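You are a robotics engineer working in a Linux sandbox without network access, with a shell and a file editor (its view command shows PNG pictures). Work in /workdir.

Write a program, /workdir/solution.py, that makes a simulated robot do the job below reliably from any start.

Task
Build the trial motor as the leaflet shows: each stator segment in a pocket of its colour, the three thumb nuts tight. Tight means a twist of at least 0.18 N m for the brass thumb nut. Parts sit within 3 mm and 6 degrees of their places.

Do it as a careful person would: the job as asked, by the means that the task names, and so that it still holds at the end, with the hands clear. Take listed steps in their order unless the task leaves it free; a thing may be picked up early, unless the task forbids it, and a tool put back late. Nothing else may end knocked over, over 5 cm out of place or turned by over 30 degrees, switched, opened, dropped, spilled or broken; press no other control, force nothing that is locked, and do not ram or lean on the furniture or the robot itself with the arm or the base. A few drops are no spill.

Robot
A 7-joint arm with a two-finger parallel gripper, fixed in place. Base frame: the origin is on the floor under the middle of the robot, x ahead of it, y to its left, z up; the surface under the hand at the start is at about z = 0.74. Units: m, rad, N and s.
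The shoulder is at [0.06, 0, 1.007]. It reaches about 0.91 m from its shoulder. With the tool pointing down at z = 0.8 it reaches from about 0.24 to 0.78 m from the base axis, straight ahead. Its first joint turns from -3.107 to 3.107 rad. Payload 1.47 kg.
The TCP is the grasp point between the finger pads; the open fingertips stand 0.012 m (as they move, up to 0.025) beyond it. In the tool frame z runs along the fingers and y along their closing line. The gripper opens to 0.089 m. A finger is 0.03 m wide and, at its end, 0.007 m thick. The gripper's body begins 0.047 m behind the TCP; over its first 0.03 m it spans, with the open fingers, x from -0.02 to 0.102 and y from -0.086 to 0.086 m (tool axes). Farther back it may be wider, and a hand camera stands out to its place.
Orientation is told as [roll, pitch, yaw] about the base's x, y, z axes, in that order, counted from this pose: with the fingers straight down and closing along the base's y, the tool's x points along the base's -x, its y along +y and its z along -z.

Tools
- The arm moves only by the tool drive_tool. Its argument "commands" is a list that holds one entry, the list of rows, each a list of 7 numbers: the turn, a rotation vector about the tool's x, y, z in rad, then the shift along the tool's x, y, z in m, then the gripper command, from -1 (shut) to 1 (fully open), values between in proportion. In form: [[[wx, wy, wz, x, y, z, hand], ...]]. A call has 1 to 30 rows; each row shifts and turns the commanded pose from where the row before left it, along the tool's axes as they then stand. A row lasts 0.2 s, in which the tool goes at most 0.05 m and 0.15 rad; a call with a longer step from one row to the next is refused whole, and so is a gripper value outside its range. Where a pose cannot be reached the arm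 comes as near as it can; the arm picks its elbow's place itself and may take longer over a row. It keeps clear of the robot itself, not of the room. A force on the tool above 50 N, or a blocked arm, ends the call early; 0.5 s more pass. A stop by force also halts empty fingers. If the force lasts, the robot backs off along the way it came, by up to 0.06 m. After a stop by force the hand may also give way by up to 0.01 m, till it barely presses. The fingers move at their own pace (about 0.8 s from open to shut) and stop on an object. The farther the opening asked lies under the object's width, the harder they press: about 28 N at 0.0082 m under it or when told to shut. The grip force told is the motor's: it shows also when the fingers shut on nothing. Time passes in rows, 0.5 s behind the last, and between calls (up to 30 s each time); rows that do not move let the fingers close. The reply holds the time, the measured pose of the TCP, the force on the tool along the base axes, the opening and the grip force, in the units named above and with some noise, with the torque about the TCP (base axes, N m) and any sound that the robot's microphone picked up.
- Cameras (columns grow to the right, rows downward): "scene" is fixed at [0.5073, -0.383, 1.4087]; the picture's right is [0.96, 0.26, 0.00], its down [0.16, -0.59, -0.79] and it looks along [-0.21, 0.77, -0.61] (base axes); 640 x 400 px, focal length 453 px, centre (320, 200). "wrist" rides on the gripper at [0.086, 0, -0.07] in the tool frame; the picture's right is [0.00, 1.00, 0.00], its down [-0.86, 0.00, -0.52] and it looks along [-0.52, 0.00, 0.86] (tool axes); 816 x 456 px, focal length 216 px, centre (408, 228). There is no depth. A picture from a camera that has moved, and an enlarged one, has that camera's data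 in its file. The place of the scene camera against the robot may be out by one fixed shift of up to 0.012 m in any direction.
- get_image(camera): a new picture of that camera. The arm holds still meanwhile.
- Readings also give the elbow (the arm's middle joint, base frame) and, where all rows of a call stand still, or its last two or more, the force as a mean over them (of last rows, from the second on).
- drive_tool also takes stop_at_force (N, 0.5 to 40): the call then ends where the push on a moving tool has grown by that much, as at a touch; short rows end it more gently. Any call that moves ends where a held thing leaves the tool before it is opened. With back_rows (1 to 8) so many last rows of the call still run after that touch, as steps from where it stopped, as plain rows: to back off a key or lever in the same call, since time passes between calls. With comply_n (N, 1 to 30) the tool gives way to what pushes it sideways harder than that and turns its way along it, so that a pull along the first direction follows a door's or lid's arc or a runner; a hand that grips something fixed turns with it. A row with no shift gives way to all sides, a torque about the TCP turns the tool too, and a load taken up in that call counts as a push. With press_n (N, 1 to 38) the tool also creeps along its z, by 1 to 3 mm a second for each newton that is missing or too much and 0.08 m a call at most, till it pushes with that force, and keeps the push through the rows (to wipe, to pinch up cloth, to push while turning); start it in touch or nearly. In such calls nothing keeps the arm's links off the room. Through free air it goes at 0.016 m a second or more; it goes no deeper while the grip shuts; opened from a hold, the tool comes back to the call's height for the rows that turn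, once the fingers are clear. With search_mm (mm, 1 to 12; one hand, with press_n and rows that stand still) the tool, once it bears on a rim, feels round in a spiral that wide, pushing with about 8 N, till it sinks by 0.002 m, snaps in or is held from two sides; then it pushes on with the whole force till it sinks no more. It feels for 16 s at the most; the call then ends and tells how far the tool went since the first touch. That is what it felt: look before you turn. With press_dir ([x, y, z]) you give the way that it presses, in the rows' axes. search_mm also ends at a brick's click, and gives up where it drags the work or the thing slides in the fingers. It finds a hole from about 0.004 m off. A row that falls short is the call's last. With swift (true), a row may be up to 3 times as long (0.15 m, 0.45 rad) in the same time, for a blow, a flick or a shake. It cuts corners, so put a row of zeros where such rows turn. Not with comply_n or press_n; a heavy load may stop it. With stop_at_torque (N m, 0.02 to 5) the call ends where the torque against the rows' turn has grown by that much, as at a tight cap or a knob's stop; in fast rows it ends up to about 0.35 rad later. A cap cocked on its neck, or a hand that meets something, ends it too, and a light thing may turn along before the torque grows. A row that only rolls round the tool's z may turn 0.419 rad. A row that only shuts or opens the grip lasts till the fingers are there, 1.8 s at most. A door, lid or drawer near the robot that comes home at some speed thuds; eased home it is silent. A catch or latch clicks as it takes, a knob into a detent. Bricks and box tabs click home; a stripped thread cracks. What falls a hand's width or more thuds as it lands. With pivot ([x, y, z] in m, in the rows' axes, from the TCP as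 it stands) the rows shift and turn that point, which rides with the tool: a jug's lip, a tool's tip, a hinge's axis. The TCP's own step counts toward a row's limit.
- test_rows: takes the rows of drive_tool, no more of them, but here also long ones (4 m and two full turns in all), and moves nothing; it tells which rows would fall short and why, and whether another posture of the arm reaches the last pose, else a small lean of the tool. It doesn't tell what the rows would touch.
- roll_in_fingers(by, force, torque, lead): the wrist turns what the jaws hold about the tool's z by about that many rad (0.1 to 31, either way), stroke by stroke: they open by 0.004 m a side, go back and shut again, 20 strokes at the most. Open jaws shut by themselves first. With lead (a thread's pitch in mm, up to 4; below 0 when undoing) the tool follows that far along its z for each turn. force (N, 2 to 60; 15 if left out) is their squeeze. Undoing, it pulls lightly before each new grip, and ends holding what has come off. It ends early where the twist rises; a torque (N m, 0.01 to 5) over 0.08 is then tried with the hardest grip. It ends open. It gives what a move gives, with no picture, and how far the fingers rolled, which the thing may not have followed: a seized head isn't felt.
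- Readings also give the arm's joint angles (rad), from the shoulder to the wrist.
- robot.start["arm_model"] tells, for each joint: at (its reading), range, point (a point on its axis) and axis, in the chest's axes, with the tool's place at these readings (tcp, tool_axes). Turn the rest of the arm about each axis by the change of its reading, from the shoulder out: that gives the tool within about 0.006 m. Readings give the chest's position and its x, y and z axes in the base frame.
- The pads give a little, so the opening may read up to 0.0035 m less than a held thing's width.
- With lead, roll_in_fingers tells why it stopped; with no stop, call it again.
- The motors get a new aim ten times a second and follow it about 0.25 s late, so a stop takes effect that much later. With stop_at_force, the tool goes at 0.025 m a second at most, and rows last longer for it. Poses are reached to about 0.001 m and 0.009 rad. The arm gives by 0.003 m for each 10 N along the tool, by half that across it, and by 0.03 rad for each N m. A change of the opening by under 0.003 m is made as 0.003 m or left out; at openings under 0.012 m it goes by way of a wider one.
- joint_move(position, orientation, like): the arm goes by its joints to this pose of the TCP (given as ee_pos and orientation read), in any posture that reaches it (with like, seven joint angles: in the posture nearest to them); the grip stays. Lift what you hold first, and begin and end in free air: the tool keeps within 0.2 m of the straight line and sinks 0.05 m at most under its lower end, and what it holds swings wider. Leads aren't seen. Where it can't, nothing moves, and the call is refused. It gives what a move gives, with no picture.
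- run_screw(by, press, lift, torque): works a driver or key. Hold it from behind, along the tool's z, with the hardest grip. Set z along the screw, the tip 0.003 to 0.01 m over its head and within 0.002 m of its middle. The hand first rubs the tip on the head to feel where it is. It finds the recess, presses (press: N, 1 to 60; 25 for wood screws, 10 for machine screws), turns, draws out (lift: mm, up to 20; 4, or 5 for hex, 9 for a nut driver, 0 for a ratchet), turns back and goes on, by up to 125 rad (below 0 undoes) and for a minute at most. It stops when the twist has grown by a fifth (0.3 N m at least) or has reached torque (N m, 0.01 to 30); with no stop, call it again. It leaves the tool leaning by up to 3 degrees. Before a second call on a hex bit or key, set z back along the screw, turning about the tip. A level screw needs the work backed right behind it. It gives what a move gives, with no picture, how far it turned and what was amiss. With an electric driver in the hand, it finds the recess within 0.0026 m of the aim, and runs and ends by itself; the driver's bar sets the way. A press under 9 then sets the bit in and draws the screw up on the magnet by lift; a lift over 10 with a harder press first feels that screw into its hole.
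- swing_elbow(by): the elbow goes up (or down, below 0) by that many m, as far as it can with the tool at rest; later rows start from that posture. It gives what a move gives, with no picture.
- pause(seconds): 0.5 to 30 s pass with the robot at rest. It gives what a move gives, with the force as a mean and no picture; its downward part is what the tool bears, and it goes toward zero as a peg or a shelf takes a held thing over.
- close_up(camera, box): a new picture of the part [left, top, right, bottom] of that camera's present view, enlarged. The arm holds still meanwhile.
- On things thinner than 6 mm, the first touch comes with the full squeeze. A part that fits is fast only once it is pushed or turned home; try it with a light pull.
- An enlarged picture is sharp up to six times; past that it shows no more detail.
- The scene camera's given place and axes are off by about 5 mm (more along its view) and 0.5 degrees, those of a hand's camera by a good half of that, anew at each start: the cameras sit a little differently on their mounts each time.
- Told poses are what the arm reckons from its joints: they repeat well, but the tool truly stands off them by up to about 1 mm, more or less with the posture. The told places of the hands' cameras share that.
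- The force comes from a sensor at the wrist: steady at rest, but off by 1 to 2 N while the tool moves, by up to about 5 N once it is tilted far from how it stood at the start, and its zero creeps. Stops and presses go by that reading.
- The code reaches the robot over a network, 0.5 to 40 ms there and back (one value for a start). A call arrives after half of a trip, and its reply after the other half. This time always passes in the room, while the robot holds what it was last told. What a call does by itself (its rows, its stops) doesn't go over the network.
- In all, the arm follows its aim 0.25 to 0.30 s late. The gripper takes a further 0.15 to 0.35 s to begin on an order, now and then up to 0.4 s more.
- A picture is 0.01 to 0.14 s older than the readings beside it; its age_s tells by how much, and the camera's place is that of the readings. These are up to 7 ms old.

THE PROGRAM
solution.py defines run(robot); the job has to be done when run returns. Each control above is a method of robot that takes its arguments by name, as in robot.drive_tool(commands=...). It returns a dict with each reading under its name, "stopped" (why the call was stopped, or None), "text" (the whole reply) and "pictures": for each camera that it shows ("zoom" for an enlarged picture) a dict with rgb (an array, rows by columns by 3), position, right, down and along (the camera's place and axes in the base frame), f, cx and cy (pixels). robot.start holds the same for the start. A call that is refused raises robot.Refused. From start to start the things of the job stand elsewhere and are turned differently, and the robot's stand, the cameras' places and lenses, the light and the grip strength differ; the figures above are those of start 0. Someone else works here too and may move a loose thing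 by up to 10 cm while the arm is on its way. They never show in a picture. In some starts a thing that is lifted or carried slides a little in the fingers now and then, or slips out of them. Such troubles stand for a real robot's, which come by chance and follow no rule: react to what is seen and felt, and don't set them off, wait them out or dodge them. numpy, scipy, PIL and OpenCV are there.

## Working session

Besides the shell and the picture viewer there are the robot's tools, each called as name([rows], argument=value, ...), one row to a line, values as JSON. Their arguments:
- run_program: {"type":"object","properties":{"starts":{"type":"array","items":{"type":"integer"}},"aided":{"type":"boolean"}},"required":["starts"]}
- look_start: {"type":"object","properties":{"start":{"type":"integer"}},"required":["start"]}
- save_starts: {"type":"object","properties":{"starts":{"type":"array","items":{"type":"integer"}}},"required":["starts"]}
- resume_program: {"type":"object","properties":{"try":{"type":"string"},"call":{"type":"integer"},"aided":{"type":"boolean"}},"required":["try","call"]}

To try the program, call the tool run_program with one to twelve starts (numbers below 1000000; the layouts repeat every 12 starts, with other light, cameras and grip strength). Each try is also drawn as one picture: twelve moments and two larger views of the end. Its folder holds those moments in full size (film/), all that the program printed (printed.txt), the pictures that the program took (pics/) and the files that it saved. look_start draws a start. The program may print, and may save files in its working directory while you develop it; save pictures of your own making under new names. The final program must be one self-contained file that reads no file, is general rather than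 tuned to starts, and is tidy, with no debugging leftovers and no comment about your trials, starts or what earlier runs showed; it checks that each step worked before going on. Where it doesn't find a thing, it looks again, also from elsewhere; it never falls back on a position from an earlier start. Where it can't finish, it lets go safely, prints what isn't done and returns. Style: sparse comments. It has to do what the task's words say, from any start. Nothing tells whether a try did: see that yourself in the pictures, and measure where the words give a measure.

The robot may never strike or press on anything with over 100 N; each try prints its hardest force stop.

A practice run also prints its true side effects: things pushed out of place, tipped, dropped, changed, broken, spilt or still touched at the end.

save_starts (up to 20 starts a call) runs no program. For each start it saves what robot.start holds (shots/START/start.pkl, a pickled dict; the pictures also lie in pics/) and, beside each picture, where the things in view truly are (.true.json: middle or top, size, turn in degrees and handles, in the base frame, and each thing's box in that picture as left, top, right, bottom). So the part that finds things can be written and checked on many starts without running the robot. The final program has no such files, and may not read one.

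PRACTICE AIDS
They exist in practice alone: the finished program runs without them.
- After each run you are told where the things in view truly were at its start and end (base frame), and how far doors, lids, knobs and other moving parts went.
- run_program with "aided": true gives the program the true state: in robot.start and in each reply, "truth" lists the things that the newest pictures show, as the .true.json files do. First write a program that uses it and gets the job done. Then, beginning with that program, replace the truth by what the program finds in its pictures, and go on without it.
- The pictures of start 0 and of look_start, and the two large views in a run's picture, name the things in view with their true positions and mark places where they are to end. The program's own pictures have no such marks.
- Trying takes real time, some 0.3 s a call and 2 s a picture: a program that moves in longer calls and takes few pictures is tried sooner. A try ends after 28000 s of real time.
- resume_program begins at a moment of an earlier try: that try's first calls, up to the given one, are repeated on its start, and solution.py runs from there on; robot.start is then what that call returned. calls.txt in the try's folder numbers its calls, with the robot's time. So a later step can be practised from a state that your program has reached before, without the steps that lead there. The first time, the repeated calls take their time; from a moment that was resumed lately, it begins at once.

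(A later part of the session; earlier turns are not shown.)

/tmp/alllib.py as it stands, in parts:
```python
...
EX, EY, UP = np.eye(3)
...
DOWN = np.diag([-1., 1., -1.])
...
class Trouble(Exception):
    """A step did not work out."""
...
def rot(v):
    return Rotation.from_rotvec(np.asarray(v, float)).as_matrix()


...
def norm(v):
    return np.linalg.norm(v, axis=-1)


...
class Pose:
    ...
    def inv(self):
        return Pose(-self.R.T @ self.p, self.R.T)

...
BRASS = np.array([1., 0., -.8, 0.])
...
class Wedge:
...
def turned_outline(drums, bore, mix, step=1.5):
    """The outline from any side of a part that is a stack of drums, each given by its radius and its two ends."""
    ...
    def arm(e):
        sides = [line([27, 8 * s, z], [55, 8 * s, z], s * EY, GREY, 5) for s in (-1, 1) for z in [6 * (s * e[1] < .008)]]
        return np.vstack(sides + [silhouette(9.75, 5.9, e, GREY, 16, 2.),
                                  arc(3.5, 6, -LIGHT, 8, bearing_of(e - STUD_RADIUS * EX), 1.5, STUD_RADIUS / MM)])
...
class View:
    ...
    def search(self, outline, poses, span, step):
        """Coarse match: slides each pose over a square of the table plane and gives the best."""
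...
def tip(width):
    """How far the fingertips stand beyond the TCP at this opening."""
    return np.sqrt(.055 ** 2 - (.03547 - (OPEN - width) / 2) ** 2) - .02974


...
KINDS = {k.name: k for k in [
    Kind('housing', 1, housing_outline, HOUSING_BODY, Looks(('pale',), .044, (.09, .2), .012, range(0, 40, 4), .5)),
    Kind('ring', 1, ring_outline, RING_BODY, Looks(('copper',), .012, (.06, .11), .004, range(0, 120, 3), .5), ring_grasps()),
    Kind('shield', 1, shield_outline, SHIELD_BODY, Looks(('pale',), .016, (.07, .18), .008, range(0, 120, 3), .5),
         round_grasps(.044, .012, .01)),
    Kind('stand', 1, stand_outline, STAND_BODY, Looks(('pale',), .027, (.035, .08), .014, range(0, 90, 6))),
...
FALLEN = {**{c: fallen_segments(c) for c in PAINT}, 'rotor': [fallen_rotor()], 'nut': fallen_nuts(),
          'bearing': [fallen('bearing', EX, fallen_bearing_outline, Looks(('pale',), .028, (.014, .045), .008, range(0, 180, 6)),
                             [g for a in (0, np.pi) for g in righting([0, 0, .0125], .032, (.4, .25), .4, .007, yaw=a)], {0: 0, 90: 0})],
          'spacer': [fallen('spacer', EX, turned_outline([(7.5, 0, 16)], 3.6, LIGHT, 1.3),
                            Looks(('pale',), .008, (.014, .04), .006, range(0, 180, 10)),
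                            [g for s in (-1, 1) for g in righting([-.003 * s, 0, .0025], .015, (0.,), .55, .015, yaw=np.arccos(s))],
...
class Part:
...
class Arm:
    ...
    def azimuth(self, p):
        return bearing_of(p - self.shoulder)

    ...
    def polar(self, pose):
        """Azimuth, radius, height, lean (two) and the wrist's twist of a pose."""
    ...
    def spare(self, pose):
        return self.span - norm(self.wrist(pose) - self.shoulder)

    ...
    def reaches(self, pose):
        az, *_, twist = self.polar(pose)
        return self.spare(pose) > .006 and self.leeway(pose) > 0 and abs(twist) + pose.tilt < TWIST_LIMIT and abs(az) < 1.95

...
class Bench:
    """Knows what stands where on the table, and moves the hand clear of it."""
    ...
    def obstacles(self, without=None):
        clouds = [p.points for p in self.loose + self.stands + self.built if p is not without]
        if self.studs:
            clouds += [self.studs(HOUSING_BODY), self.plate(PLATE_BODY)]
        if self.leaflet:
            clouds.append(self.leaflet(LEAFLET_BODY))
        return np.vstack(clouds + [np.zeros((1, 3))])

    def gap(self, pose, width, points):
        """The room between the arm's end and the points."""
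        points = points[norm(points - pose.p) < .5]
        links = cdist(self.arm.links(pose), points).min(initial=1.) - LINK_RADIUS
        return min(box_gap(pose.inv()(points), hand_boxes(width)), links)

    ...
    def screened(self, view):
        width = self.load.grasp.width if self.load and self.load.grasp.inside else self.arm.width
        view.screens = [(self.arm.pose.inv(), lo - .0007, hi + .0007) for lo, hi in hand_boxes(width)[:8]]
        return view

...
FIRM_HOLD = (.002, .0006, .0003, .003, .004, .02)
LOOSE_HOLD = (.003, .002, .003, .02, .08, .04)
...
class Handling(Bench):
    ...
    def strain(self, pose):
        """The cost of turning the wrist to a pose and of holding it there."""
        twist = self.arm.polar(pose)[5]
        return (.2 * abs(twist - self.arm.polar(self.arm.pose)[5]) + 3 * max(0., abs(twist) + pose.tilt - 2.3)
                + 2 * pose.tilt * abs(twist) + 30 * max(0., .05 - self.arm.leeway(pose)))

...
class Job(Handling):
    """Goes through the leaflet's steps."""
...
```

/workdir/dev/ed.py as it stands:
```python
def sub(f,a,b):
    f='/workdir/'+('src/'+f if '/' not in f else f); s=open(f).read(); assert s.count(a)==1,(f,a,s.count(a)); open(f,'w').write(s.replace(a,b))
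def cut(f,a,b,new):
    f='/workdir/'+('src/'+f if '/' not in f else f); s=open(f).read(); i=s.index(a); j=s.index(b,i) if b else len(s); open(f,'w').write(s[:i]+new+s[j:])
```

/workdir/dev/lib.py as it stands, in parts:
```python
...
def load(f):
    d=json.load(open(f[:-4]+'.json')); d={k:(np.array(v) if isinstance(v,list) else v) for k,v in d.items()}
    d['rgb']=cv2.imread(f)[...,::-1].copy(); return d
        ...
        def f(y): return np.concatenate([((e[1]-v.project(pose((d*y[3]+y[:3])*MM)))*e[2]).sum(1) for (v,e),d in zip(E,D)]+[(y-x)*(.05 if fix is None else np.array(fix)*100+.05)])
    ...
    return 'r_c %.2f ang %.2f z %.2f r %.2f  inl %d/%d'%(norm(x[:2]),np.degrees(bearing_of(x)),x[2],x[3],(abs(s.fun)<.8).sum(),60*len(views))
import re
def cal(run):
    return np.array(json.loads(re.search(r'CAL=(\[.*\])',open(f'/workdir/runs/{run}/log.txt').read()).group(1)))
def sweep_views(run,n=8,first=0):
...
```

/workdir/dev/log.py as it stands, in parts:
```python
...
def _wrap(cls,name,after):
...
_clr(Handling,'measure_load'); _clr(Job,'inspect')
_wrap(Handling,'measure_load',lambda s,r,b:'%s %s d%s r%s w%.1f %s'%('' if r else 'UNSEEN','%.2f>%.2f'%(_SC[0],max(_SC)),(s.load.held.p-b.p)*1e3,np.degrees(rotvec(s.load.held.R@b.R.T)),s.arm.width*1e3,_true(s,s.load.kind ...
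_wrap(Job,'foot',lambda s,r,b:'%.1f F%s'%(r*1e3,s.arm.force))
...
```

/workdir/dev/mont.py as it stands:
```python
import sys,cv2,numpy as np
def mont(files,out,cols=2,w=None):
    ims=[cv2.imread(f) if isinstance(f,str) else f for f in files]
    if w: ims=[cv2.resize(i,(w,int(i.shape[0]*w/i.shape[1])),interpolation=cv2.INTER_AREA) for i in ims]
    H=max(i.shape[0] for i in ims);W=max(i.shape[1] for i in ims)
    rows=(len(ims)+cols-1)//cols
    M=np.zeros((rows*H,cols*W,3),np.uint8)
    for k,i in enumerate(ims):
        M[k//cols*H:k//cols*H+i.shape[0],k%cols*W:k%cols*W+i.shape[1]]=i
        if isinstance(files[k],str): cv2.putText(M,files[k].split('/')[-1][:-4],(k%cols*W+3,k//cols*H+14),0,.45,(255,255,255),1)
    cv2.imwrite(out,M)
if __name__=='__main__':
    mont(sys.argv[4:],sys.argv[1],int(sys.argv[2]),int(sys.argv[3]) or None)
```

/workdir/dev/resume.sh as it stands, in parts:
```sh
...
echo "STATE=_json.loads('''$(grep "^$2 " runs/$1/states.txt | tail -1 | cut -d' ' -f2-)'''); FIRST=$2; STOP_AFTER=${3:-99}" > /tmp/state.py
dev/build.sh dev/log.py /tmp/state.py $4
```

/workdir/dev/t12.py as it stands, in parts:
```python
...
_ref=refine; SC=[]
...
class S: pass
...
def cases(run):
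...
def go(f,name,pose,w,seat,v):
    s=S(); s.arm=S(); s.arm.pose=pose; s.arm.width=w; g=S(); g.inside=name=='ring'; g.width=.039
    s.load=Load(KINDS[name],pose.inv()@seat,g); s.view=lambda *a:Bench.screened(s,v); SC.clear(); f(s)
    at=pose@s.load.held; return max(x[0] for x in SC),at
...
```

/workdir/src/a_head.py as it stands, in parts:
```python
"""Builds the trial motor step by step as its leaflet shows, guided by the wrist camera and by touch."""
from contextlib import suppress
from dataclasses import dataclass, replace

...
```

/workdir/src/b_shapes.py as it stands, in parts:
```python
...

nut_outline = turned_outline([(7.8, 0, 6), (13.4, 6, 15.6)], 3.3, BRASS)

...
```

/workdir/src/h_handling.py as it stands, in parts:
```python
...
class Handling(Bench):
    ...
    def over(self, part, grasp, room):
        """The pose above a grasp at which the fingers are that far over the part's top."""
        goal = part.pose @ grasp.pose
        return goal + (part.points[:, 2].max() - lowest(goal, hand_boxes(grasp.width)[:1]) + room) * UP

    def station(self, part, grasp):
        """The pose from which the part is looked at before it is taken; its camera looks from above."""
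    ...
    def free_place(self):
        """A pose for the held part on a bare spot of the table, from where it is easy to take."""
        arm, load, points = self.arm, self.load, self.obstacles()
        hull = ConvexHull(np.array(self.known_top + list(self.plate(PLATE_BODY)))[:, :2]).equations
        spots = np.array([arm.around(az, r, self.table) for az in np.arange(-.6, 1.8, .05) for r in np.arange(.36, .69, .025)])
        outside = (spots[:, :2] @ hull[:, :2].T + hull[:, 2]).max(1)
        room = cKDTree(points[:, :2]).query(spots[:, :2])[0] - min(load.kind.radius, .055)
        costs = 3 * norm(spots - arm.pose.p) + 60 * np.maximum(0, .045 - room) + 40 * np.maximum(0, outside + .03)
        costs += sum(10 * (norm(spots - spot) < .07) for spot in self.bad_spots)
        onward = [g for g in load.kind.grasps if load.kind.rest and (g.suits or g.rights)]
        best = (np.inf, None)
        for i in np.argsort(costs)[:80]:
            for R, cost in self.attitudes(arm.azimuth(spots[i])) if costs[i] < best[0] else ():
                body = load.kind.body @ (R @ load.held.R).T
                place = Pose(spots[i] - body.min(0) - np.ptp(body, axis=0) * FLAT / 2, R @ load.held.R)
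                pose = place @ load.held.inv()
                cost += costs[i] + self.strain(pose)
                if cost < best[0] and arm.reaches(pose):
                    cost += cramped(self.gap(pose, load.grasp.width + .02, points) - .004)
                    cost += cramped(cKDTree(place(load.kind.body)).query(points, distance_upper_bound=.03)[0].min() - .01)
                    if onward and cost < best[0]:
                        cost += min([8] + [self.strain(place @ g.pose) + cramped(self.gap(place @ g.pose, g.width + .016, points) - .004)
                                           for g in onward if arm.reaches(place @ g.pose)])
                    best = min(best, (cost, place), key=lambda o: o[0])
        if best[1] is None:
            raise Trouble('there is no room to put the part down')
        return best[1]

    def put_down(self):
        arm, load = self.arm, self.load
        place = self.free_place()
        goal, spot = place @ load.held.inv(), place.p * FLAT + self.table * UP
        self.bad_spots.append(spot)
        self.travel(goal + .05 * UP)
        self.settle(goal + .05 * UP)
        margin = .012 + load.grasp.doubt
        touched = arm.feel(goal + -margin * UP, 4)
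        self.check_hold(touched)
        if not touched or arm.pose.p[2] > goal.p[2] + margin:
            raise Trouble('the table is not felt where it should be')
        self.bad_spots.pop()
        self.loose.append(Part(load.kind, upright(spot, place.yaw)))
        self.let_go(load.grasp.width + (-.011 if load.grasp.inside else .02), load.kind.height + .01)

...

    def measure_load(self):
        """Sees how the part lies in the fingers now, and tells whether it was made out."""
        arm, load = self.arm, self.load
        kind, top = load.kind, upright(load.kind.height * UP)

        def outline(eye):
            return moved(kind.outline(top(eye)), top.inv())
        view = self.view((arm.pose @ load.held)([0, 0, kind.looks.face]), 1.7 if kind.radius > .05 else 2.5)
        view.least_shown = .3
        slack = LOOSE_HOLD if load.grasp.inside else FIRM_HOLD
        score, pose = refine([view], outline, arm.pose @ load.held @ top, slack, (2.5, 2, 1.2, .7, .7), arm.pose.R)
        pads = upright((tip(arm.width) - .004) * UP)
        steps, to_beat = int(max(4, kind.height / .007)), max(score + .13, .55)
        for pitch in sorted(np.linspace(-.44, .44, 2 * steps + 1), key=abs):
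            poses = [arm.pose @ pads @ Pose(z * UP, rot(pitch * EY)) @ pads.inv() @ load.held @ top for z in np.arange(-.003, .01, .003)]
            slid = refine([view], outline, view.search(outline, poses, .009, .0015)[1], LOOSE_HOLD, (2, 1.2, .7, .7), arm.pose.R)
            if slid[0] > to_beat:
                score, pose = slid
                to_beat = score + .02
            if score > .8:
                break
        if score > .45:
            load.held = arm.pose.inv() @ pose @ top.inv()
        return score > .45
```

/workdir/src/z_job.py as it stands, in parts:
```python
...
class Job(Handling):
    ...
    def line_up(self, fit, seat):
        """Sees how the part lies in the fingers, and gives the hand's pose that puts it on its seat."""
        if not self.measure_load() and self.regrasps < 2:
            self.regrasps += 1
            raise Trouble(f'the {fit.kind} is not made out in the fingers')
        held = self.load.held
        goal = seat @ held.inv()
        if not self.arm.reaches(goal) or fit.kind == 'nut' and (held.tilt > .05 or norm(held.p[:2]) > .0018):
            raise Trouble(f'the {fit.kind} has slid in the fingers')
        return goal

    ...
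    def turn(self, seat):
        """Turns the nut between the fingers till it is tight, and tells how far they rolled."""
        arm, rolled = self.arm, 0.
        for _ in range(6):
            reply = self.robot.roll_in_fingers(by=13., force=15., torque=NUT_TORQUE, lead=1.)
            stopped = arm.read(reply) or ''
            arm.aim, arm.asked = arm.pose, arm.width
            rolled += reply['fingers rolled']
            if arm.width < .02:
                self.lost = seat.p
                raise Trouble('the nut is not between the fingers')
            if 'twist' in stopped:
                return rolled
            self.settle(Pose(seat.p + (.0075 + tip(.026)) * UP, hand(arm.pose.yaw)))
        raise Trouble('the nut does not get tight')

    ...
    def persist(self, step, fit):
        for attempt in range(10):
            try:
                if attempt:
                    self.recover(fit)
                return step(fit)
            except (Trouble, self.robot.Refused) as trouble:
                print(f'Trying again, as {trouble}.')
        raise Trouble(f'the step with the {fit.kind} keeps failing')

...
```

View /workdir/v/a.png

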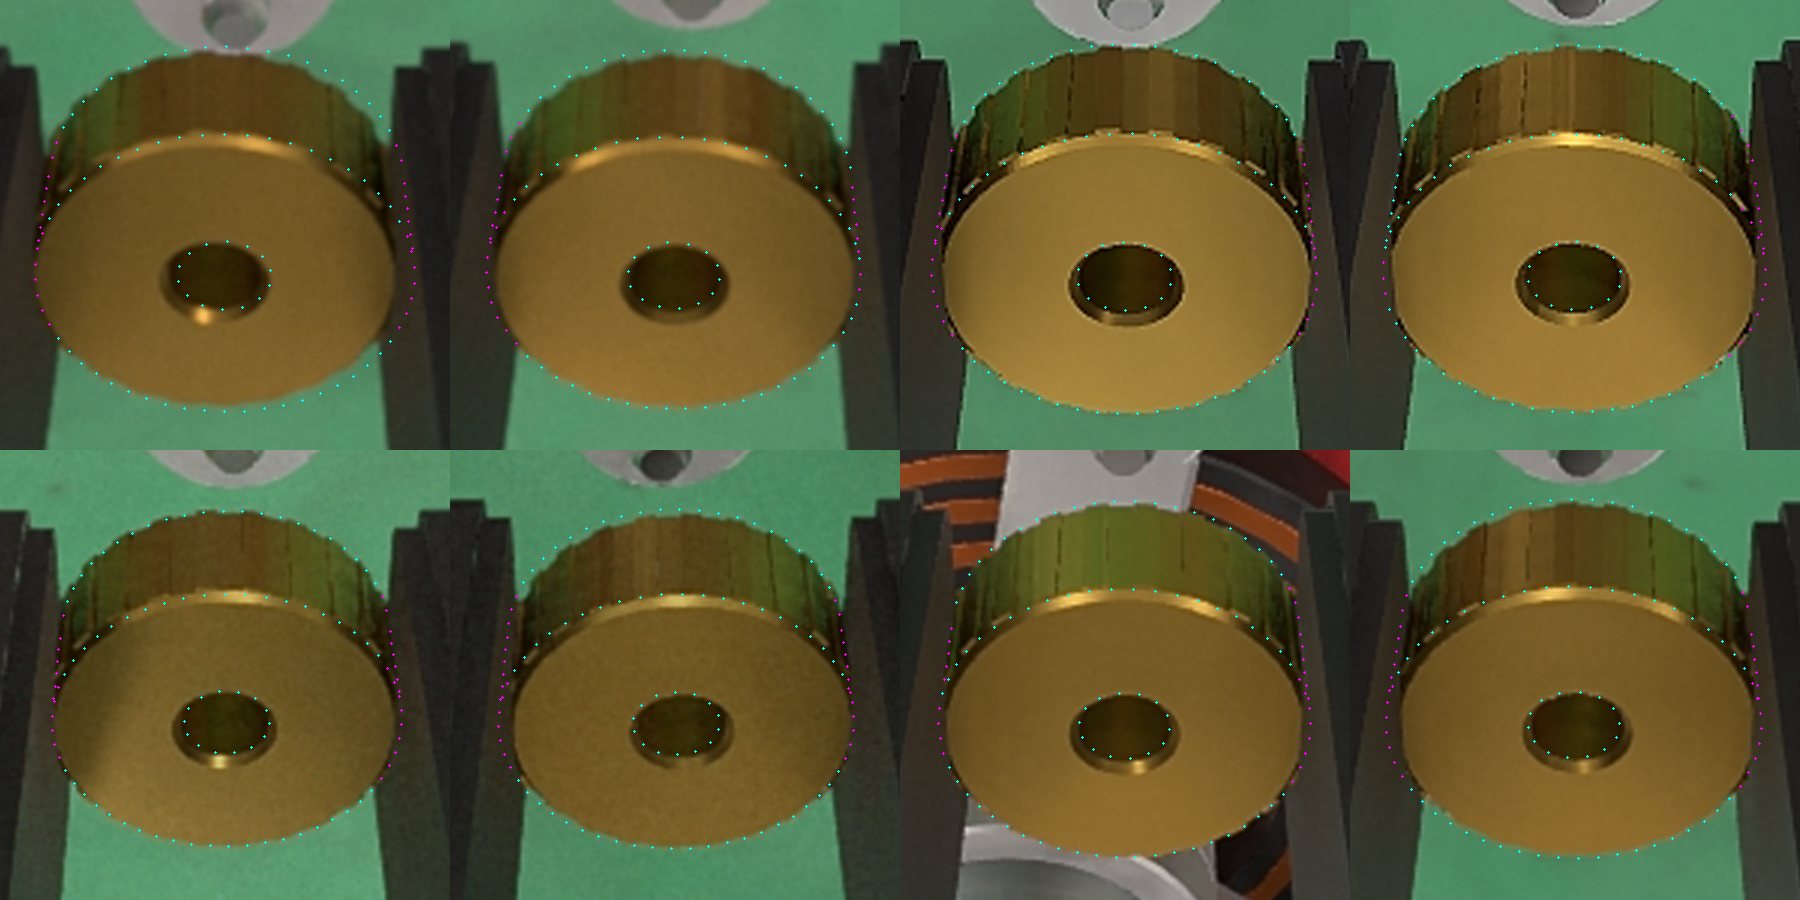

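```bash
cd /workdir/dev && cat > t17.py <<'E'
from t12 import *
from t12 import _ref
C=[]
for run in ('031_start22','031_start14','031_start21','031_start16','029_start1','029_start7','029_start11','023_start0','023_start3','023_start5','023_start8'):
  k=0
  for n,name,pose,w,seat,v,l in cases(run):
    if name=='nut' and k<3 and pose.tilt<.1:
        k+=1
        s=S(); s.arm=S(); s.arm.pose=pose; s.arm.width=w; s.load=None; v=Bench.screened(s,v); v.least_shown=.3
        C.append((run,v,pose,pose@Pose(np.array([0,0,tip(.026)+.007]),DOWN)))
def make(r,z0,z1,bore,sink=.5):
    base=turned_outline([(7.8,0,6),(r,z0,z1)],bore,BRASS)
    return base
for r,z0,z1,bore in [(13.4,6,15.6,3.3),(13.2,6,15.6,3.6),(13.1,6,15.6,3.8),(13,6,15.6,3.8),(13,6,16,3.8),(13,6.3,15.6,3.8),(12.9,6,16,3.8),(12.9,6,15.6,3.6),(12.8,6,15.8,3.8),(13,5.7,15.6,3.8)]:
    ol=make(r,z0,z1,bore); R=[]
    for run,v,pose,at in C:
        s0,a=_ref([v],ol,at,FIRM_HOLD,(2.5,2,1.2,.7,.7),pose.R); s1,b=_ref([v],ol,a,LOOSE_HOLD,(2,1.2,.7,.7),pose.R)
        R.append([s0,s1,*(pose.inv()@a).p[:2]*1e3,*((pose.inv()@b).p-(pose.inv()@a).p)[[0,2]]*1e3])
    R=np.array(R); print(r,z0,z1,bore,'mean',R.mean(0),'min',R[:,:2].min(0),'gain max %.2f'%(R[:,1]-R[:,0]).max(),'dz',R[:,5].min().round(1),R[:,5].max().round(1))
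E
python3 t17.py
```

```text
13.4 6 15.6 3.3 mean [ 0.75  0.83 -0.69  0.07 -1.65  1.5 ] min [0.61 0.62] gain max 0.21 dz -0.4 2.5
13.2 6 15.6 3.6 mean [ 0.8   0.82 -0.72 -0.01 -0.75  0.68] min [0.63 0.74] gain max 0.14 dz -1.4 2.0
13.1 6 15.6 3.8 mean [ 0.77  0.81 -0.73 -0.02 -0.17  0.18] min [0.62 0.74] gain max 0.16 dz -2.0 1.4
13 6 15.6 3.8 mean [ 0.76  0.83 -0.76 -0.01  0.67 -0.54] min [0.66 0.75] gain max 0.23 dz -2.4 1.0
13 6 16 3.8 mean [ 0.83  0.87 -0.7   0.    0.15  0.14] min [0.72 0.76] gain max 0.22 dz -0.8 2.0
13 6.3 15.6 3.8 mean [ 0.73  0.79 -0.41 -0.03  0.37 -0.5 ] min [0.58 0.69] gain max 0.23 dz -3.0 0.6
12.9 6 16 3.8 mean [ 0.86  0.87 -0.6  -0.    0.46 -0.26] min [0.73 0.75] gain max 0.08 dz -1.1 1.3
12.9 6 15.6 3.6 mean [ 0.76  0.85 -0.78 -0.01  1.4  -1.15] min [0.61 0.68] gain max 0.24 dz -2.6 0.6
12.8 6 15.8 3.8 mean [ 0.79  0.87 -0.6   0.01  1.32 -1.11] min [0.65 0.74] gain max 0.25 dz -2.1 0.5
13 5.7 15.6 3.8 mean [ 0.85  0.87 -0.98 -0.02  0.47 -0.26] min [0.71 0.78] gain max 0.15 dz -1.2 1.6
```

```bash
cd /workdir/dev && sed -i 's/^for r,z0,z1,bore in .*/for r,z0,z1,bore in [(12.9,5.7,16,3.8),(12.9,5.5,16,3.8),(13,5.5,15.8,3.8),(12.9,5.5,15.8,3.8),(12.9,5.7,16,3.6),(12.9,5.7,16,4.),(12.8,5.7,16,3.8),(12.8,5.5,16.2,3.8),(12.9,5.2,15.8,3.8)]:/' t17.py && python3 t17.py; cd ..; sed -n '/^#152/,/^#400 /p' runs/031_start22/log.txt | cut -c1-170 | head -60
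```

```text
12.9 5.7 16 3.8 mean [ 0.88  0.87 -0.7   0.01 -0.24  0.35] min [0.7  0.78] gain max 0.14 dz -0.5 1.6
12.9 5.5 16 3.8 mean [ 0.87  0.87 -0.76  0.01 -0.54  0.61] min [0.66 0.77] gain max 0.14 dz -0.2 1.6
13 5.5 15.8 3.8 mean [ 0.86  0.87 -0.98  0.   -0.41  0.61] min [0.72 0.78] gain max 0.17 dz -0.3 2.0
12.9 5.5 15.8 3.8 mean [ 0.88  0.88 -0.86  0.   -0.11  0.19] min [0.74 0.78] gain max 0.11 dz -0.7 1.5
12.9 5.7 16 3.6 mean [ 0.85  0.87 -0.7   0.01 -0.29  0.38] min [0.68 0.75] gain max 0.07 dz -0.4 1.7
12.9 5.7 16 4.0 mean [ 0.89  0.9  -0.71  0.01 -0.28  0.38] min [0.74 0.82] gain max 0.09 dz -0.5 1.7
12.8 5.7 16 3.8 mean [ 0.87  0.88 -0.55  0.01  0.08 -0.05] min [0.73 0.8 ] gain max 0.11 dz -0.8 1.2
12.8 5.5 16.2 3.8 mean [ 0.86  0.86 -0.5   0.02 -0.52  0.48] min [0.68 0.76] gain max 0.08 dz -0.1 1.3
12.9 5.2 15.8 3.8 mean [ 0.87  0.87 -0.93  0.01 -0.51  0.54] min [0.68 0.76] gain max 0.08 dz -0.2 1.5
```

```bash
cd /workdir && sed -i 's/nut_outline = turned_outline(\[(7.8, 0, 6), (13.4, 6, 15.6)\], 3.3, BRASS)/nut_outline = turned_outline([(7.8, 0, 5.7), (12.85, 5.7, 16)], 4., BRASS)/' src/b_shapes.py && awk '{n=substr($1,2)+0} /^#/{f=(n>=152&&n<=420)} f' runs/031_start22/log.txt | cut -c1-160 | grep -v ' take w' | head -70
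```

```text
#153 ---- red
#155 t293 notice blu91(305,516) blu89(261,598) red/1/55(347,558) | 17
#155 t293 approach red/1/55(347,558) lean 0.22 tw -2.4 cost 0.0 open 52 suits 0 rights (1.05,) true-est [ 0.7  0.6 -0.3] yaw 111.0 tilt 90
   !! #163 drive_tool stopped in row 4: the held thing left the tool; the commanded pose is now the measured one
#163 t308 put_down RAISES the red has left the fingers [345.2 557.7 836.4] w0.0
#166 t314 notice yel79(438,610) blu73(305,516) blu65(261,598) red/1/59(329,566) blu58(561,510) spa98(357,290) | 17
#166 ---- red
#168 t320 notice blu90(261,598) blu78(304,516) | 17
#170 t325 notice yel88(438,610) blu66(304,517) red/4/64(329,566) blu59(261,598) blu57(561,511) spa100(356,290) | 17
#172 t331 notice blu100(304,516) blu100(261,598) red/1/55(329,565) | 17
#174 t336 notice blu84(261,598) blu78(304,516) red/1/59(329,565) | 17
#174 t336 approach red/1/59(329,565) lean 0.00 tw -2.3 cost 2.0 open 39 suits 0 rights () true-est [ 0.2 -0.3 -0.2] yaw 108.0 tilt 90
#183 t360 put_down red/1/100(359,588) q[-0.2  0.2 -0.1]
#185 t365 notice blu91(305,517) yel85(437,611) blu83(261,599) red/1/73(359,588) | 17
#185 t365 approach red/1/73(359,588) lean 0.00 tw 1.6 cost 0.0 open 60 suits 0 rights () true-est [ 0.8 -1.4 -0.1] yaw -27.0 tilt 90
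#193 t384 put_down red/1/100(359,588) q[-0.5  0.4  1.4]
#195 t386 notice blu87(305,517) yel82(437,611) blu80(262,598) red/1/73(360,588) | 17
#195 t386 approach red/1/73(360,588) lean 0.00 tw 1.6 cost 0.0 open 60 suits 0 rights () true-est [ 0.7 -0.9 -0.1] yaw -27.0 tilt 90
#203 t406 put_down red/1/100(359,588) q[-0.5  0.4  1.4]
#205 t408 notice blu88(305,517) blu84(261,599) yel83(437,611) red/1/82(359,588) | 17
#205 t408 approach red/1/82(359,588) lean 0.00 tw 1.6 cost 0.0 open 60 suits 0 rights () true-est [ 0.7 -0.6 -0.1] yaw -27.0 tilt 90
#214 t429 put_down red/1/100(359,588) q[-0.5  0.4  1.4]
#216 t430 notice blu90(305,517) yel81(437,611) blu80(261,599) red/1/77(359,588) | 17
#216 t430 approach red/1/77(359,588) lean 0.00 tw 1.6 cost 0.0 open 60 suits 0 rights () true-est [ 0.8 -0.5 -0.1] yaw -27.0 tilt 90
#226 t452 put_down red/1/100(359,588) q[-0.5  0.4  1.4]
#228 t454 notice blu90(305,517) blu83(261,599) yel82(437,611) red/1/77(359,588) | 17
#228 t454 approach red/1/77(359,588) lean 0.00 tw 1.6 cost 0.0 open 60 suits 0 rights () true-est [ 0.2 -1.  -0.1] yaw -27.0 tilt 90
#236 t474 put_down red/1/100(359,588) q[-0.4  0.4  1.4]
#237 ---- red
#239 t478 notice blu91(305,517) yel81(437,611) blu79(261,599) red/1/78(360,588) | 17
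#239 t478 approach red/1/78(360,588) lean 0.00 tw 1.6 cost 0.0 open 60 suits 0 rights () true-est [ 0.8 -1.1 -0.1] yaw -27.0 tilt 90
#248 t499 put_down red/1/100(359,588) q[-0.4  0.4  1.4]
#250 t501 notice blu88(305,517) yel81(437,611) blu81(261,599) red/1/73(359,587) | 17
#250 t501 approach red/1/73(359,587) lean 0.00 tw 1.6 cost 0.0 open 60 suits 0 rights () true-est [ 0.3 -0.9 -0.1] yaw -27.0 tilt 90
#260 t522 put_down red/1/100(359,588) q[-0.4  0.4  1.4]
#262 t524 notice blu90(305,517) blu85(262,599) yel79(437,611) red/1/74(359,588) | 17
#262 t524 approach red/1/74(359,588) lean 0.00 tw 1.6 cost 0.0 open 60 suits 0 rights () true-est [ 0.6 -1.  -0.1] yaw -27.0 tilt 90
#271 t545 put_down red/1/100(359,588) q[-0.4  0.4  1.4]
#273 t547 notice blu91(305,517) blu82(261,599) yel80(437,611) red/1/78(359,589) | 17
#273 t547 approach red/1/78(359,589) lean 0.00 tw 1.6 cost 0.0 open 60 suits 0 rights () true-est [-0.1 -0.6 -0.1] yaw -27.0 tilt 90
#282 t567 put_down red/1/100(359,588) q[-0.4  0.4  1.4]
#284 t569 notice blu88(305,517) blu83(262,599) yel80(437,611) red/1/73(360,588) | 17
#284 t569 approach red/1/73(360,588) lean 0.00 tw 1.6 cost 0.0 open 60 suits 0 rights () true-est [-0.1 -0.7 -0.1] yaw -27.0 tilt 90
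#296 t593 put_down red/1/100(359,588) q[-0.4  0.4  1.4]
#298 t595 notice blu88(305,517) blu82(262,599) yel79(437,611) red/1/72(359,588) | 17
#298 t595 approach red/1/72(359,588) lean 0.00 tw 1.6 cost 0.0 open 60 suits 0 rights () true-est [ 0.4 -0.4 -0. ] yaw -27.0 tilt 90
   !! #302 drive_tool stopped in row 6: the held thing left the tool; the commanded pose is now the measured one
#302 t605 take RAISES the red has left the fingers [359.2 589.1 802.1] w32.6
#305 t609 notice yel92(178,625) yel83(158,792) yel77(437,611) red/4/69(360,588) blu59(261,599) blu58(304,516) bea87(138,503) | 17
#305 ---- red
#307 t613 notice blu86(304,517) blu83(261,599) yel79(437,611) red/1/75(359,589) | 17
#307 t613 approach red/1/75(359,589) lean 0.00 tw 1.6 cost 0.0 open 60 suits 0 rights () true-est [ 0.3 -1.1 -0.1] yaw -27.0 tilt 90
#317 t635 put_down red/1/100(359,588) q[-0.4  0.3  1.4]
#319 t637 notice blu86(305,517) yel80(437,611) blu79(261,599) red/1/76(358,588) | 17
#319 t637 approach red/1/76(358,588) lean 0.00 tw 1.6 cost 0.0 open 60 suits 0 rights () true-est [ 0.3 -0.4 -0.1] yaw -27.0 tilt 90
#328 t658 put_down red/1/100(359,588) q[-0.4  0.3  1.4]
#330 t660 notice blu91(305,517) blu82(261,599) yel81(437,611) red/1/79(359,588) | 17
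#330 t660 approach red/1/79(359,588) lean 0.00 tw 1.6 cost 0.0 open 60 suits 0 rights () true-est [ 0.8 -1.2 -0.1] yaw -27.0 tilt 90
#340 t681 put_down red/1/100(359,588) q[-0.4  0.3  1.4]
#342 t683 notice blu90(305,517) blu82(261,599) yel81(437,611) red/1/72(360,588) | 17
#342 t683 approach red/1/72(360,588) lean 0.00 tw 1.6 cost 0.0 open 60 suits 0 rights () true-est [ 1.  -0.3 -0.1] yaw -27.0 tilt 90
#352 t705 put_down red/1/100(359,588) q[-0.4  0.3  1.4]
#354 t706 notice blu89(305,517) yel84(437,610) blu79(261,599) red/1/72(358,587) | 17
#354 t706 approach red/1/72(358,587) lean 0.00 tw 1.6 cost 0.0 open 60 suits 0 rights () true-est [ 1.1 -0.8 -0.1] yaw -27.0 tilt 90
#364 t728 put_down red/1/100(359,588) q[-0.4  0.3  1.4]
#366 t730 notice blu88(305,517) yel81(437,610) blu80(262,599) red/1/76(359,588) | 17
#366 t730 approach red/1/76(359,588) lean 0.00 tw 1.6 cost 0.0 open 60 suits 0 rights () true-est [ 0.1 -0.6 -0.1] yaw -27.0 tilt 90
#374 t750 put_down red/1/100(359,588) q[-0.4  0.3  1.4]
#375 ---- red
#377 t754 notice blu90(305,517) yel81(437,611) red/1/81(359,588) blu81(261,599) | 17
```

```bash
cd /workdir/dev && cat > off.py <<'E'
from lib import *
def U(v): return None if v is None else Pose(np.array(v[:3]),rot(v[3:]))
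class R0:
    Refused=KeyError
def job_at(run,call,shot=0):
    r=R0(); r.start=pickle.load(open(f'/workdir/shots/{shot}/start.pkl','rb')); s=Job(r)
    d=[json.loads(l.split(' ',1)[1]) for l in open(f'/workdir/runs/{run}/states.txt') if l.startswith(f'{call} ')][-1]
    L=lambda ps:[Part(KINDS[n] if i<0 else FALLEN[n][i],U(v)) for n,i,v in ps]
    s.mount,s.gain,s.table=np.array(d['mount']),np.array(d['gain']),d['table']; s.housing,s.plate,s.studs,s.leaflet=map(U,d['poses'])
    s.pockets=[U(x) for x in d['pockets']]; s.colours=d['colours']; s.loose,s.stands,s.built=L(d['loose']),L(d['stands']),L(d['built'])
    s.known_top=[np.array(x) for x in d['top']]; s.may_lie=set(d['lie'])
    return s
E
cat > t18.py <<'E'
from off import *
s=job_at('031_start22',237,10)
p=[p for p in s.loose if p.kind.name=='red'][0]; print(p.pose.p,np.degrees(p.pose.yaw),np.degrees(s.arm.azimuth(p.pose.p)))
for g in p.kind.grasps:
    if g.rights:
        q=p.pose@g.pose; print(s.arm.spare(q),s.arm.spare(q+.03*UP),s.arm.polar(q),s.gap(q,g.width+.016,s.obstacles(p)),s.strain(q))
print(s.arm.shoulder,s.arm.span)
E
ls ../shots; python3 t18.py
```

```text
0
1
10
100
101
11
16
17
18
2
29
3
30
4
5
500
6
7
8
9
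[0.36 0.59 0.74] 63.02535746439056 63.03327048445946
0.005910280765782372 0.004288466601634622 [1.1  0.66 0.77 0.   0.22 0.  ] 0.018147987648604265 0.29325804975937864
[ 0.06 -0.    1.01] 0.6488743055532851
```

```bash
cd /workdir/dev && cat > /tmp/e1.py <<'E'
from ed import *
sub('h_handling.py',"for g in onward if arm.reaches(place @ g.pose)])","for g in onward if arm.reaches(place @ g.pose) and arm.spare(place @ g.pose) > .025])")
sub('h_handling.py',"        self.bad_spots.pop()\n","        if load.grasp.suits or load.grasp.rights:\n            self.bad_spots.pop()\n")
sub('h_handling.py','''        steps, to_beat = int(max(4, kind.height / .007)), max(score + .13, .55)
        for pitch in sorted(np.linspace(-.44, .44, 2 * steps + 1), key=abs):
''','''        to_beat = max(score + margin, .55)
        for pitch in sorted(np.linspace(-.48, .48, 37), key=abs) if kind.name == 'rotor' else [0.]:
''')
sub('h_handling.py','''    def measure_load(self):
        """Sees how the part lies in the fingers now, and tells whether it was made out."""''','''    def measure_load(self, margin):
        """Sees how the part lies in the fingers now, if it can; a slide has to match the picture better by that margin."""''')
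cut('z_job.py','        if not self.measure_load() and','        return goal\n\n    def insert','''        doubtful = not self.measure_load(.13 if self.regrasps < 2 else .25)
        held = self.load.held
        doubtful |= fit.kind == 'nut' and (held.tilt > .05 or norm(held.p[:2]) > .002)
        goal = seat @ held.inv()
        if doubtful and self.regrasps < 4 or not self.arm.reaches(goal):
            self.regrasps += 1
            raise Trouble(f'the {fit.kind} has slid in the fingers')
''')
sub('z_job.py',"for attempt in range(10):","for attempt in range(16):")
sub('dev/log.py',"_wrap(Handling,'measure_load',lambda s,r,b:","_wrap(Handling,'measure_load',lambda s,r,b,m:")
sub('dev/t12.py',"SC.clear(); f(s)","SC.clear(); f(s) if f is OLD else f(s,.13)")
E
PYTHONPATH=. python3 /tmp/e1.py; cd ..; for s in 14 21 16; do echo == $s; grep -A12 'RAISES\|!! ' runs/031_start$s/log.txt | grep -v 'roll\| take w\|turn\|----\|inspect\|foot\|^--' | cut -c1-165 | head -34; done
```

```text
== 14
   !! #88 drive_tool stopped in row 5: the held thing left the tool; the commanded pose is now the measured one
#91 t177 notice yel100(570,214) yel89(644,154) blu84(471,322) blu77(615,496) red/1/69(647,209) | 18
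#93 t183 notice red87(669,1) bea100(671,67) | 18
#93 t183 approach red87(669,1) lean 0.00 tw -0.2 cost 0.0 open 46 suits 1 rights () true-est [1.2 0.5 0.2] yaw 11.0 tilt 0
#100 t194 measure_load  0.74>0.74 d[ 0.2 -0.1 -0.1] r[-0.  -0.  -0.1] w30.0 true-est [ 0.3 -0.1  0.5] yaw 30.0 tilt 0
#110 t212 notice yel55(570,213) red/1/55(644,207) | 17
#112 t215 notice yel94(644,154) red/1/83(647,208) | 17
#114 t219 notice yel95(644,154) red/1/79(647,208) yel79(570,213) | 17
#119 t230 take RAISES the red is not between the fingers [641.8 200.2 775.8] w57.2
#122 t235 notice yel91(644,154) red/1/72(651,214) yel60(570,213) | 17
#124 t238 notice  | 17
#126 t243 notice yel97(570,214) yel90(511,-13) yel86(644,154) red/1/68(651,214) bea100(671,68) | 17
#128 t250 notice red/1/72(652,214) | 17
#128 t250 approach red/1/72(652,214) lean 0.00 tw -0.6 cost 2.0 open 47 suits 0 rights () true-est [-0.1  0.6  0.5] yaw 142.0 tilt 90
#140 t276 put_down red/1/100(386,248) q[ 0.1 -0.   2.1]
#143 t284 notice red/1/67(386,247) | 17
#143 t284 approach red/1/67(386,247) lean 0.22 tw -1.0 cost 0.0 open 52 suits 0 rights (1.05,) true-est [0.  0.3 0.4] yaw 8.0 tilt 90
#156 t311 put_down red100(388,374) q[ 0.4  0.1 -0.2]
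   !! #273 drive_tool stopped in row 4: the held thing left the tool; the commanded pose is now the measured one
#273 t513 put_down RAISES the blue has left the fingers [614.1 493.7 853.8] w0.0
#276 t520 notice blu/4/78(618,528) blu61(729,343) | 12
#278 t528 notice blu77(729,343) | 12
#278 t528 approach blu77(729,343) lean 0.35 tw -0.3 cost 1.7 open 51 suits 0 rights () true-est [0.2 0.1 0.4] yaw 114.0 tilt 0
#289 t552 put_down blu100(517,282) q[-0.4  0.2 -0.1]
#291 t556 notice blu87(517,282) | 12
#291 t556 approach blu87(517,282) lean 0.00 tw -1.2 cost 0.0 open 46 suits 1 rights () true-est [-0.2  0.1  0.2] yaw 102.0 tilt 0
#297 t567 measure_load  0.83>0.89 d[ 0.4 -0.  -0.1] r[-0.  -0.   0.3] w30.0 true-est [ 0.5 -0.3  0.4] yaw 110.0 tilt 0
#544 t1128 notice nut88(371,94) | 2
#544 t1128 approach nut88(371,94) lean 0.00 tw 1.5 cost 0.0 open 42 suits 1 rights () 
#552 t1139 measure_load  0.79>0.94 d[-1.5  1.3  1. ] r[ 0.5  2.  -0.1] w25.6 
#556 t1149 put_down nut100(384,156) q[0.2 0.1 1.5]
#559 t1154 notice nut88(385,156) | 2
#559 t1154 approach nut88(385,156) lean 0.00 tw 1.6 cost 0.0 open 42 suits 1 rights () 
#581 t1342 notice nut87(491,-330) | 1
== 21
   !! #194 drive_tool stopped in row 9: the held thing left the tool; the commanded pose is now the measured one
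#197 t362 notice shi78(647,208) blu/4/79(409,494) bea100(341,205) | 13
#199 t367 notice blu94(194,340) blu88(124,418) | 13
#199 t367 approach blu88(124,418) lean 0.00 tw -1.8 cost 0.0 open 46 suits 1 rights () true-est [-0.3 -0.3 -0. ] yaw -175.0 tilt 0
   !! #208 drive_tool stopped in row 8: the held thing left the tool; the commanded pose is now the measured one
#211 t383 notice blu96(204,410) blu88(195,341) blu/4/76(410,494) bea97(342,204) | 13
#213 t388 notice blu97(194,341) blu92(203,410) | 13
#213 t388 approach blu92(203,410) lean 0.00 tw -1.9 cost 0.0 open 46 suits 1 rights () true-est [-0.6  0.1  0. ] yaw -178.0 tilt 0
#219 t399 measure_load  0.87>0.88 d[-0.  -0.7 -0.2] r[-0.  -0.   0.2] w30.1 true-est [-0.1  0.3  0.4] yaw 155.0 tilt 0
#231 t418 notice blu92(194,341) | 12
#231 t418 approach blu92(194,341) lean 0.00 tw 0.5 cost 0.0 open 46 suits 1 rights () true-est [-0.9 -0.6 -0. ] yaw 38.0 tilt 0
#492 t980 notice nut96(695,-19) nut91(754,60) | 2
#492 t980 approach nut96(695,-19) lean 0.00 tw 1.1 cost 0.0 open 42 suits 1 rights () 
#498 t992 measure_load  0.70>0.86 d[-3.3  0.4  2.5] r[ 0.3 -1.3  0. ] w26.4 
#502 t1002 put_down nut100(264,355) q[ 0.4 -0.1  1.7]
#505 t1007 notice nut96(267,355) | 2
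#505 t1007 approach nut96(267,355) lean 0.00 tw 1.6 cost 0.0 open 42 suits 1 rights () 
#527 t1191 notice nut91(754,60) | 1
#527 t1191 approach nut91(754,60) lean 0.00 tw 1.8 cost 0.0 open 42 suits 1 rights () 
#535 t1204 measure_load  0.82>0.87 d[-0.6 -0.4  0.2] r[-0.  0.  0.] w25.6 
cpu 55
== 16
#501 t991 notice nut93(714,38) | 2
#501 t991 approach nut93(714,38) lean 0.00 tw 1.2 cost 0.0 open 42 suits 1 rights () 
#507 t1002 measure_load  0.85>0.88 d[-0.   0.4  0.2] r[-0.   0.1  0. ] w25.7 
#521 t1180 notice nut90(886,164) | 1
#521 t1180 approach nut90(886,164) lean 0.60 tw -0.1 cost 1.2 open 42 suits 0 rights () 
#533 t1201 put_down nut100(741,68) q[ 0.  -0.3  0.3]
#535 t1204 notice nut94(742,68) | 1
#535 t1204 approach nut94(742,68) lean 0.00 tw -0.1 cost 0.0 open 42 suits 1 rights () 
#545 t1218 measure_load  0.75>0.82 d[-0.2 -0.7  0.1] r[-0.  0.  0.] w25.7 
cpu 48
```

```bash
cd /workdir; grep -h 'roll_in_fingers' runs/0{23,29,31}_*/log.txt | sed 's/#[0-9]* //' | sort | uniq -c; grep -h -A14 -B3 'too hard' runs/0{29,31}_*/log.txt | cut -c1-130 | head -60
```

```text
      1    !! roll_in_fingers it turns too hard, or the strokes slip, at about 0.23 N m
      2    !! roll_in_fingers it turns too hard, or the strokes slip, at about 0.26 N m
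      1    !! roll_in_fingers it turns too hard, or the strokes slip, at about 0.27 N m
     65    !! roll_in_fingers the twist at the wrist rose to the torque asked for
#593 t1182 foot 105.7 F[-0.8 -0.4 -0.7]
   roll 13.003 5 [346.8 407.8 875.8]
   roll 13.003 5 [346.8 407.9 871. ]
   !! #600 roll_in_fingers it turns too hard, or the strokes slip, at about 0.26 N m
   roll 10.716 6 [347.5 407.5 871.8]
   !! #602 roll_in_fingers the twist at the wrist rose to the torque asked for
   roll 0.017 2 [345.5 408.1 871.8]
#602 t1360 turn 36.7
#605 t1363 inspect nut 0.93 high -1.1 
#607 ---- nut
#609 t1369 notice nut90(577,142) | 4
#609 t1369 approach nut90(577,142) lean 0.00 tw 1.4 cost 0.0 open 42 suits 1 rights () 
#616 t1378 take w26.2 F[-0.2 -0.1 -1.7] q[ 0.  -0.   1.4]
#618 t1383 measure_load  0.75 0.70 d[-1.1 -0.4  0.1] r[-0.  0.  0.] w26.2 
#620 t1386 foot 105.6 F[-0.8 -0.2 -3.4]
   roll 13.003 6 [442.  474.5 877.1]
   roll 13.003 6 [442.  474.  871.5]
   roll 13.003 6 [441.8 474.3 871. ]
```

```bash
cd /workdir/dev && cat > /tmp/e1.py <<'E'
from ed import *
sub('z_job.py',"        arm, rolled = self.arm, 0.\n","        arm, rolled, stalls = self.arm, 0., 0\n")
sub('z_job.py',"            if 'twist' in stopped:\n","            stalls += any(float(torque) > .21 for torque in re.findall(r'slip, at about ([\\d.]+) N m', stopped))\n            if 'twist at the wrist rose' in stopped or stalls > 1:\n")
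sub('a_head.py',"from contextlib import suppress\n","import re\nfrom contextlib import suppress\n")
E
PYTHONPATH=. python3 /tmp/e1.py; cat topple.py; cd ..; for r in runs/0{23,29,31}_*; do h=$(grep -o 'H \[[^]]*\]' $r/log.txt | head -1); for n in $(grep 'left the tool' $r/log.txt | grep -o '#[0-9]*'); do echo "$r $h $(grep "^$n " $r/trace.txt | cut -c1-52) $(grep "$n drive" $r/log.txt | grep -o 'row [0-9]*')"; done; done | python3 -c "
import sys,re,numpy as np
for l in sys.stdin:
    v=re.findall(r'\[([^\]]*)\]',l); h=np.array(v[0].split(),float); p=np.array(v[1].split(),float)
    print(l.split()[0][5:],re.search(r'#\d+',l)[0],'dist %.0f z %.0f'%(np.linalg.norm((p-h)[:2]),p[2]-740),l.split()[-1],end=' | ')
"
```

```text
# ---- dev: topples parts before the step, then lets the job find them
def topple(s, name, yaw_off=0., back=.3, fwd=1.05, tips=.005, drop=0., spin=0.):
    arm=s.arm
    part,_=s.approach(name,[])
    k=part.kind; w={'nut':.026,'spacer':.015,'bearing':.032}.get(name,.03)
    best=None
    for a in ([0,np.pi] if name in PAINT else ALL_ROUND):
        if name in PAINT and spin: a+=TAU/4; w=.0374
        g=grasp_at(tips*UP,a,w,-back,rights=(fwd,),opening=w+.016)
        pose=part.pose@g.pose
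        if arm.reaches(pose):
            c=s.strain(pose)+cramped(s.gap(pose,w+.016,s.obstacles(part)))
            if best is None or c<best[0]: best=(c,g)
    if best is None: return
    g=best[1]; arm.asked=g.opening
    s.travel(s.over(part,g,.03)); s.take(part,g)
    s.attitudes=lambda az:[(hand(az+yaw_off,fwd),0)]
    s.put_down(); del s.attitudes
    s.rise_to(.19)
    p=s.loose.pop().pose.p
    for side in (1,-1):
        v=s.overlook(p,side); _p('#%d TOPPLED %s at %s'%(s.robot.n,name,p*1e3),_true(s,name,p+.01*UP))
_mp2=Job.mount_part
def _m2(s,fit):
    while TOPPLES:
        a,k=TOPPLES.pop(0); topple(s,*a,**k)
    return _mp2(s,fit)
Job.mount_part=_m2
023_start11 #45 dist 302 z 100 3 | 023_start11 #89 dist 57 z 184 9 | 023_start11 #103 dist 41 z 172 13 | 023_start11 #163 dist 266 z 118 10 | 023_start11 #452 dist 206 z 98 4 | 023_start11 #539 dist 498 z 98 5 | 023_start6 #42 dist 206 z 100 5 | 023_start6 #89 dist 73 z 187 8 | 023_start6 #166 dist 299 z 72 13 | 023_start6 #317 dist 458 z 84 1 | 023_start8 #182 dist 249 z 130 9 | 023_start8 #209 dist 173 z 128 11 | 023_start8 #236 dist 328 z 82 20 | 023_start8 #495 dist 1 z 146 4 | 029_start1 #190 dist 119 z 147 13 | 029_start1 #228 dist 106 z 133 13 | 029_start1 #554 dist 295 z 50 4 | 029_start11 #48 dist 296 z 99 4 | 029_start11 #127 dist 40 z 154 21 | 029_start11 #242 dist 288 z 118 9 | 029_start11 #475 dist 207 z 50 3 | 029_start11 #476 dist 206 z 61 1 | 029_start6 #647 dist 279 z 154 1 | 029_start7 #151 dist 433 z 129 5 | 029_start7 #591 dist 345 z 97 7 | 029_start7 #669 dist 241 z 113 10 | 029_start7 #679 dist 286 z 97 28 | 031_start14 #88 dist 205 z 130 5 | 031_start14 #273 dist 402 z 114 4 | 031_start21 #194 dist 84 z 152 9 | 031_start21 #208 dist 195 z 129 8 | 031_start22 #124 dist 163 z 130 5 | 031_start22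 #163 dist 150 z 96 4 | 031_start22 #302 dist 166 z 62 6 | 031_start22 #498 dist 165 z 61 6 | 031_start22 #702 dist 165 z 67 1 | 031_start22 #1175 dist 173 z 50 4 | 031_start22 #1188 dist 169 z 80 3 | 031_start22 #1241 dist 167 z 100 5 | 
```

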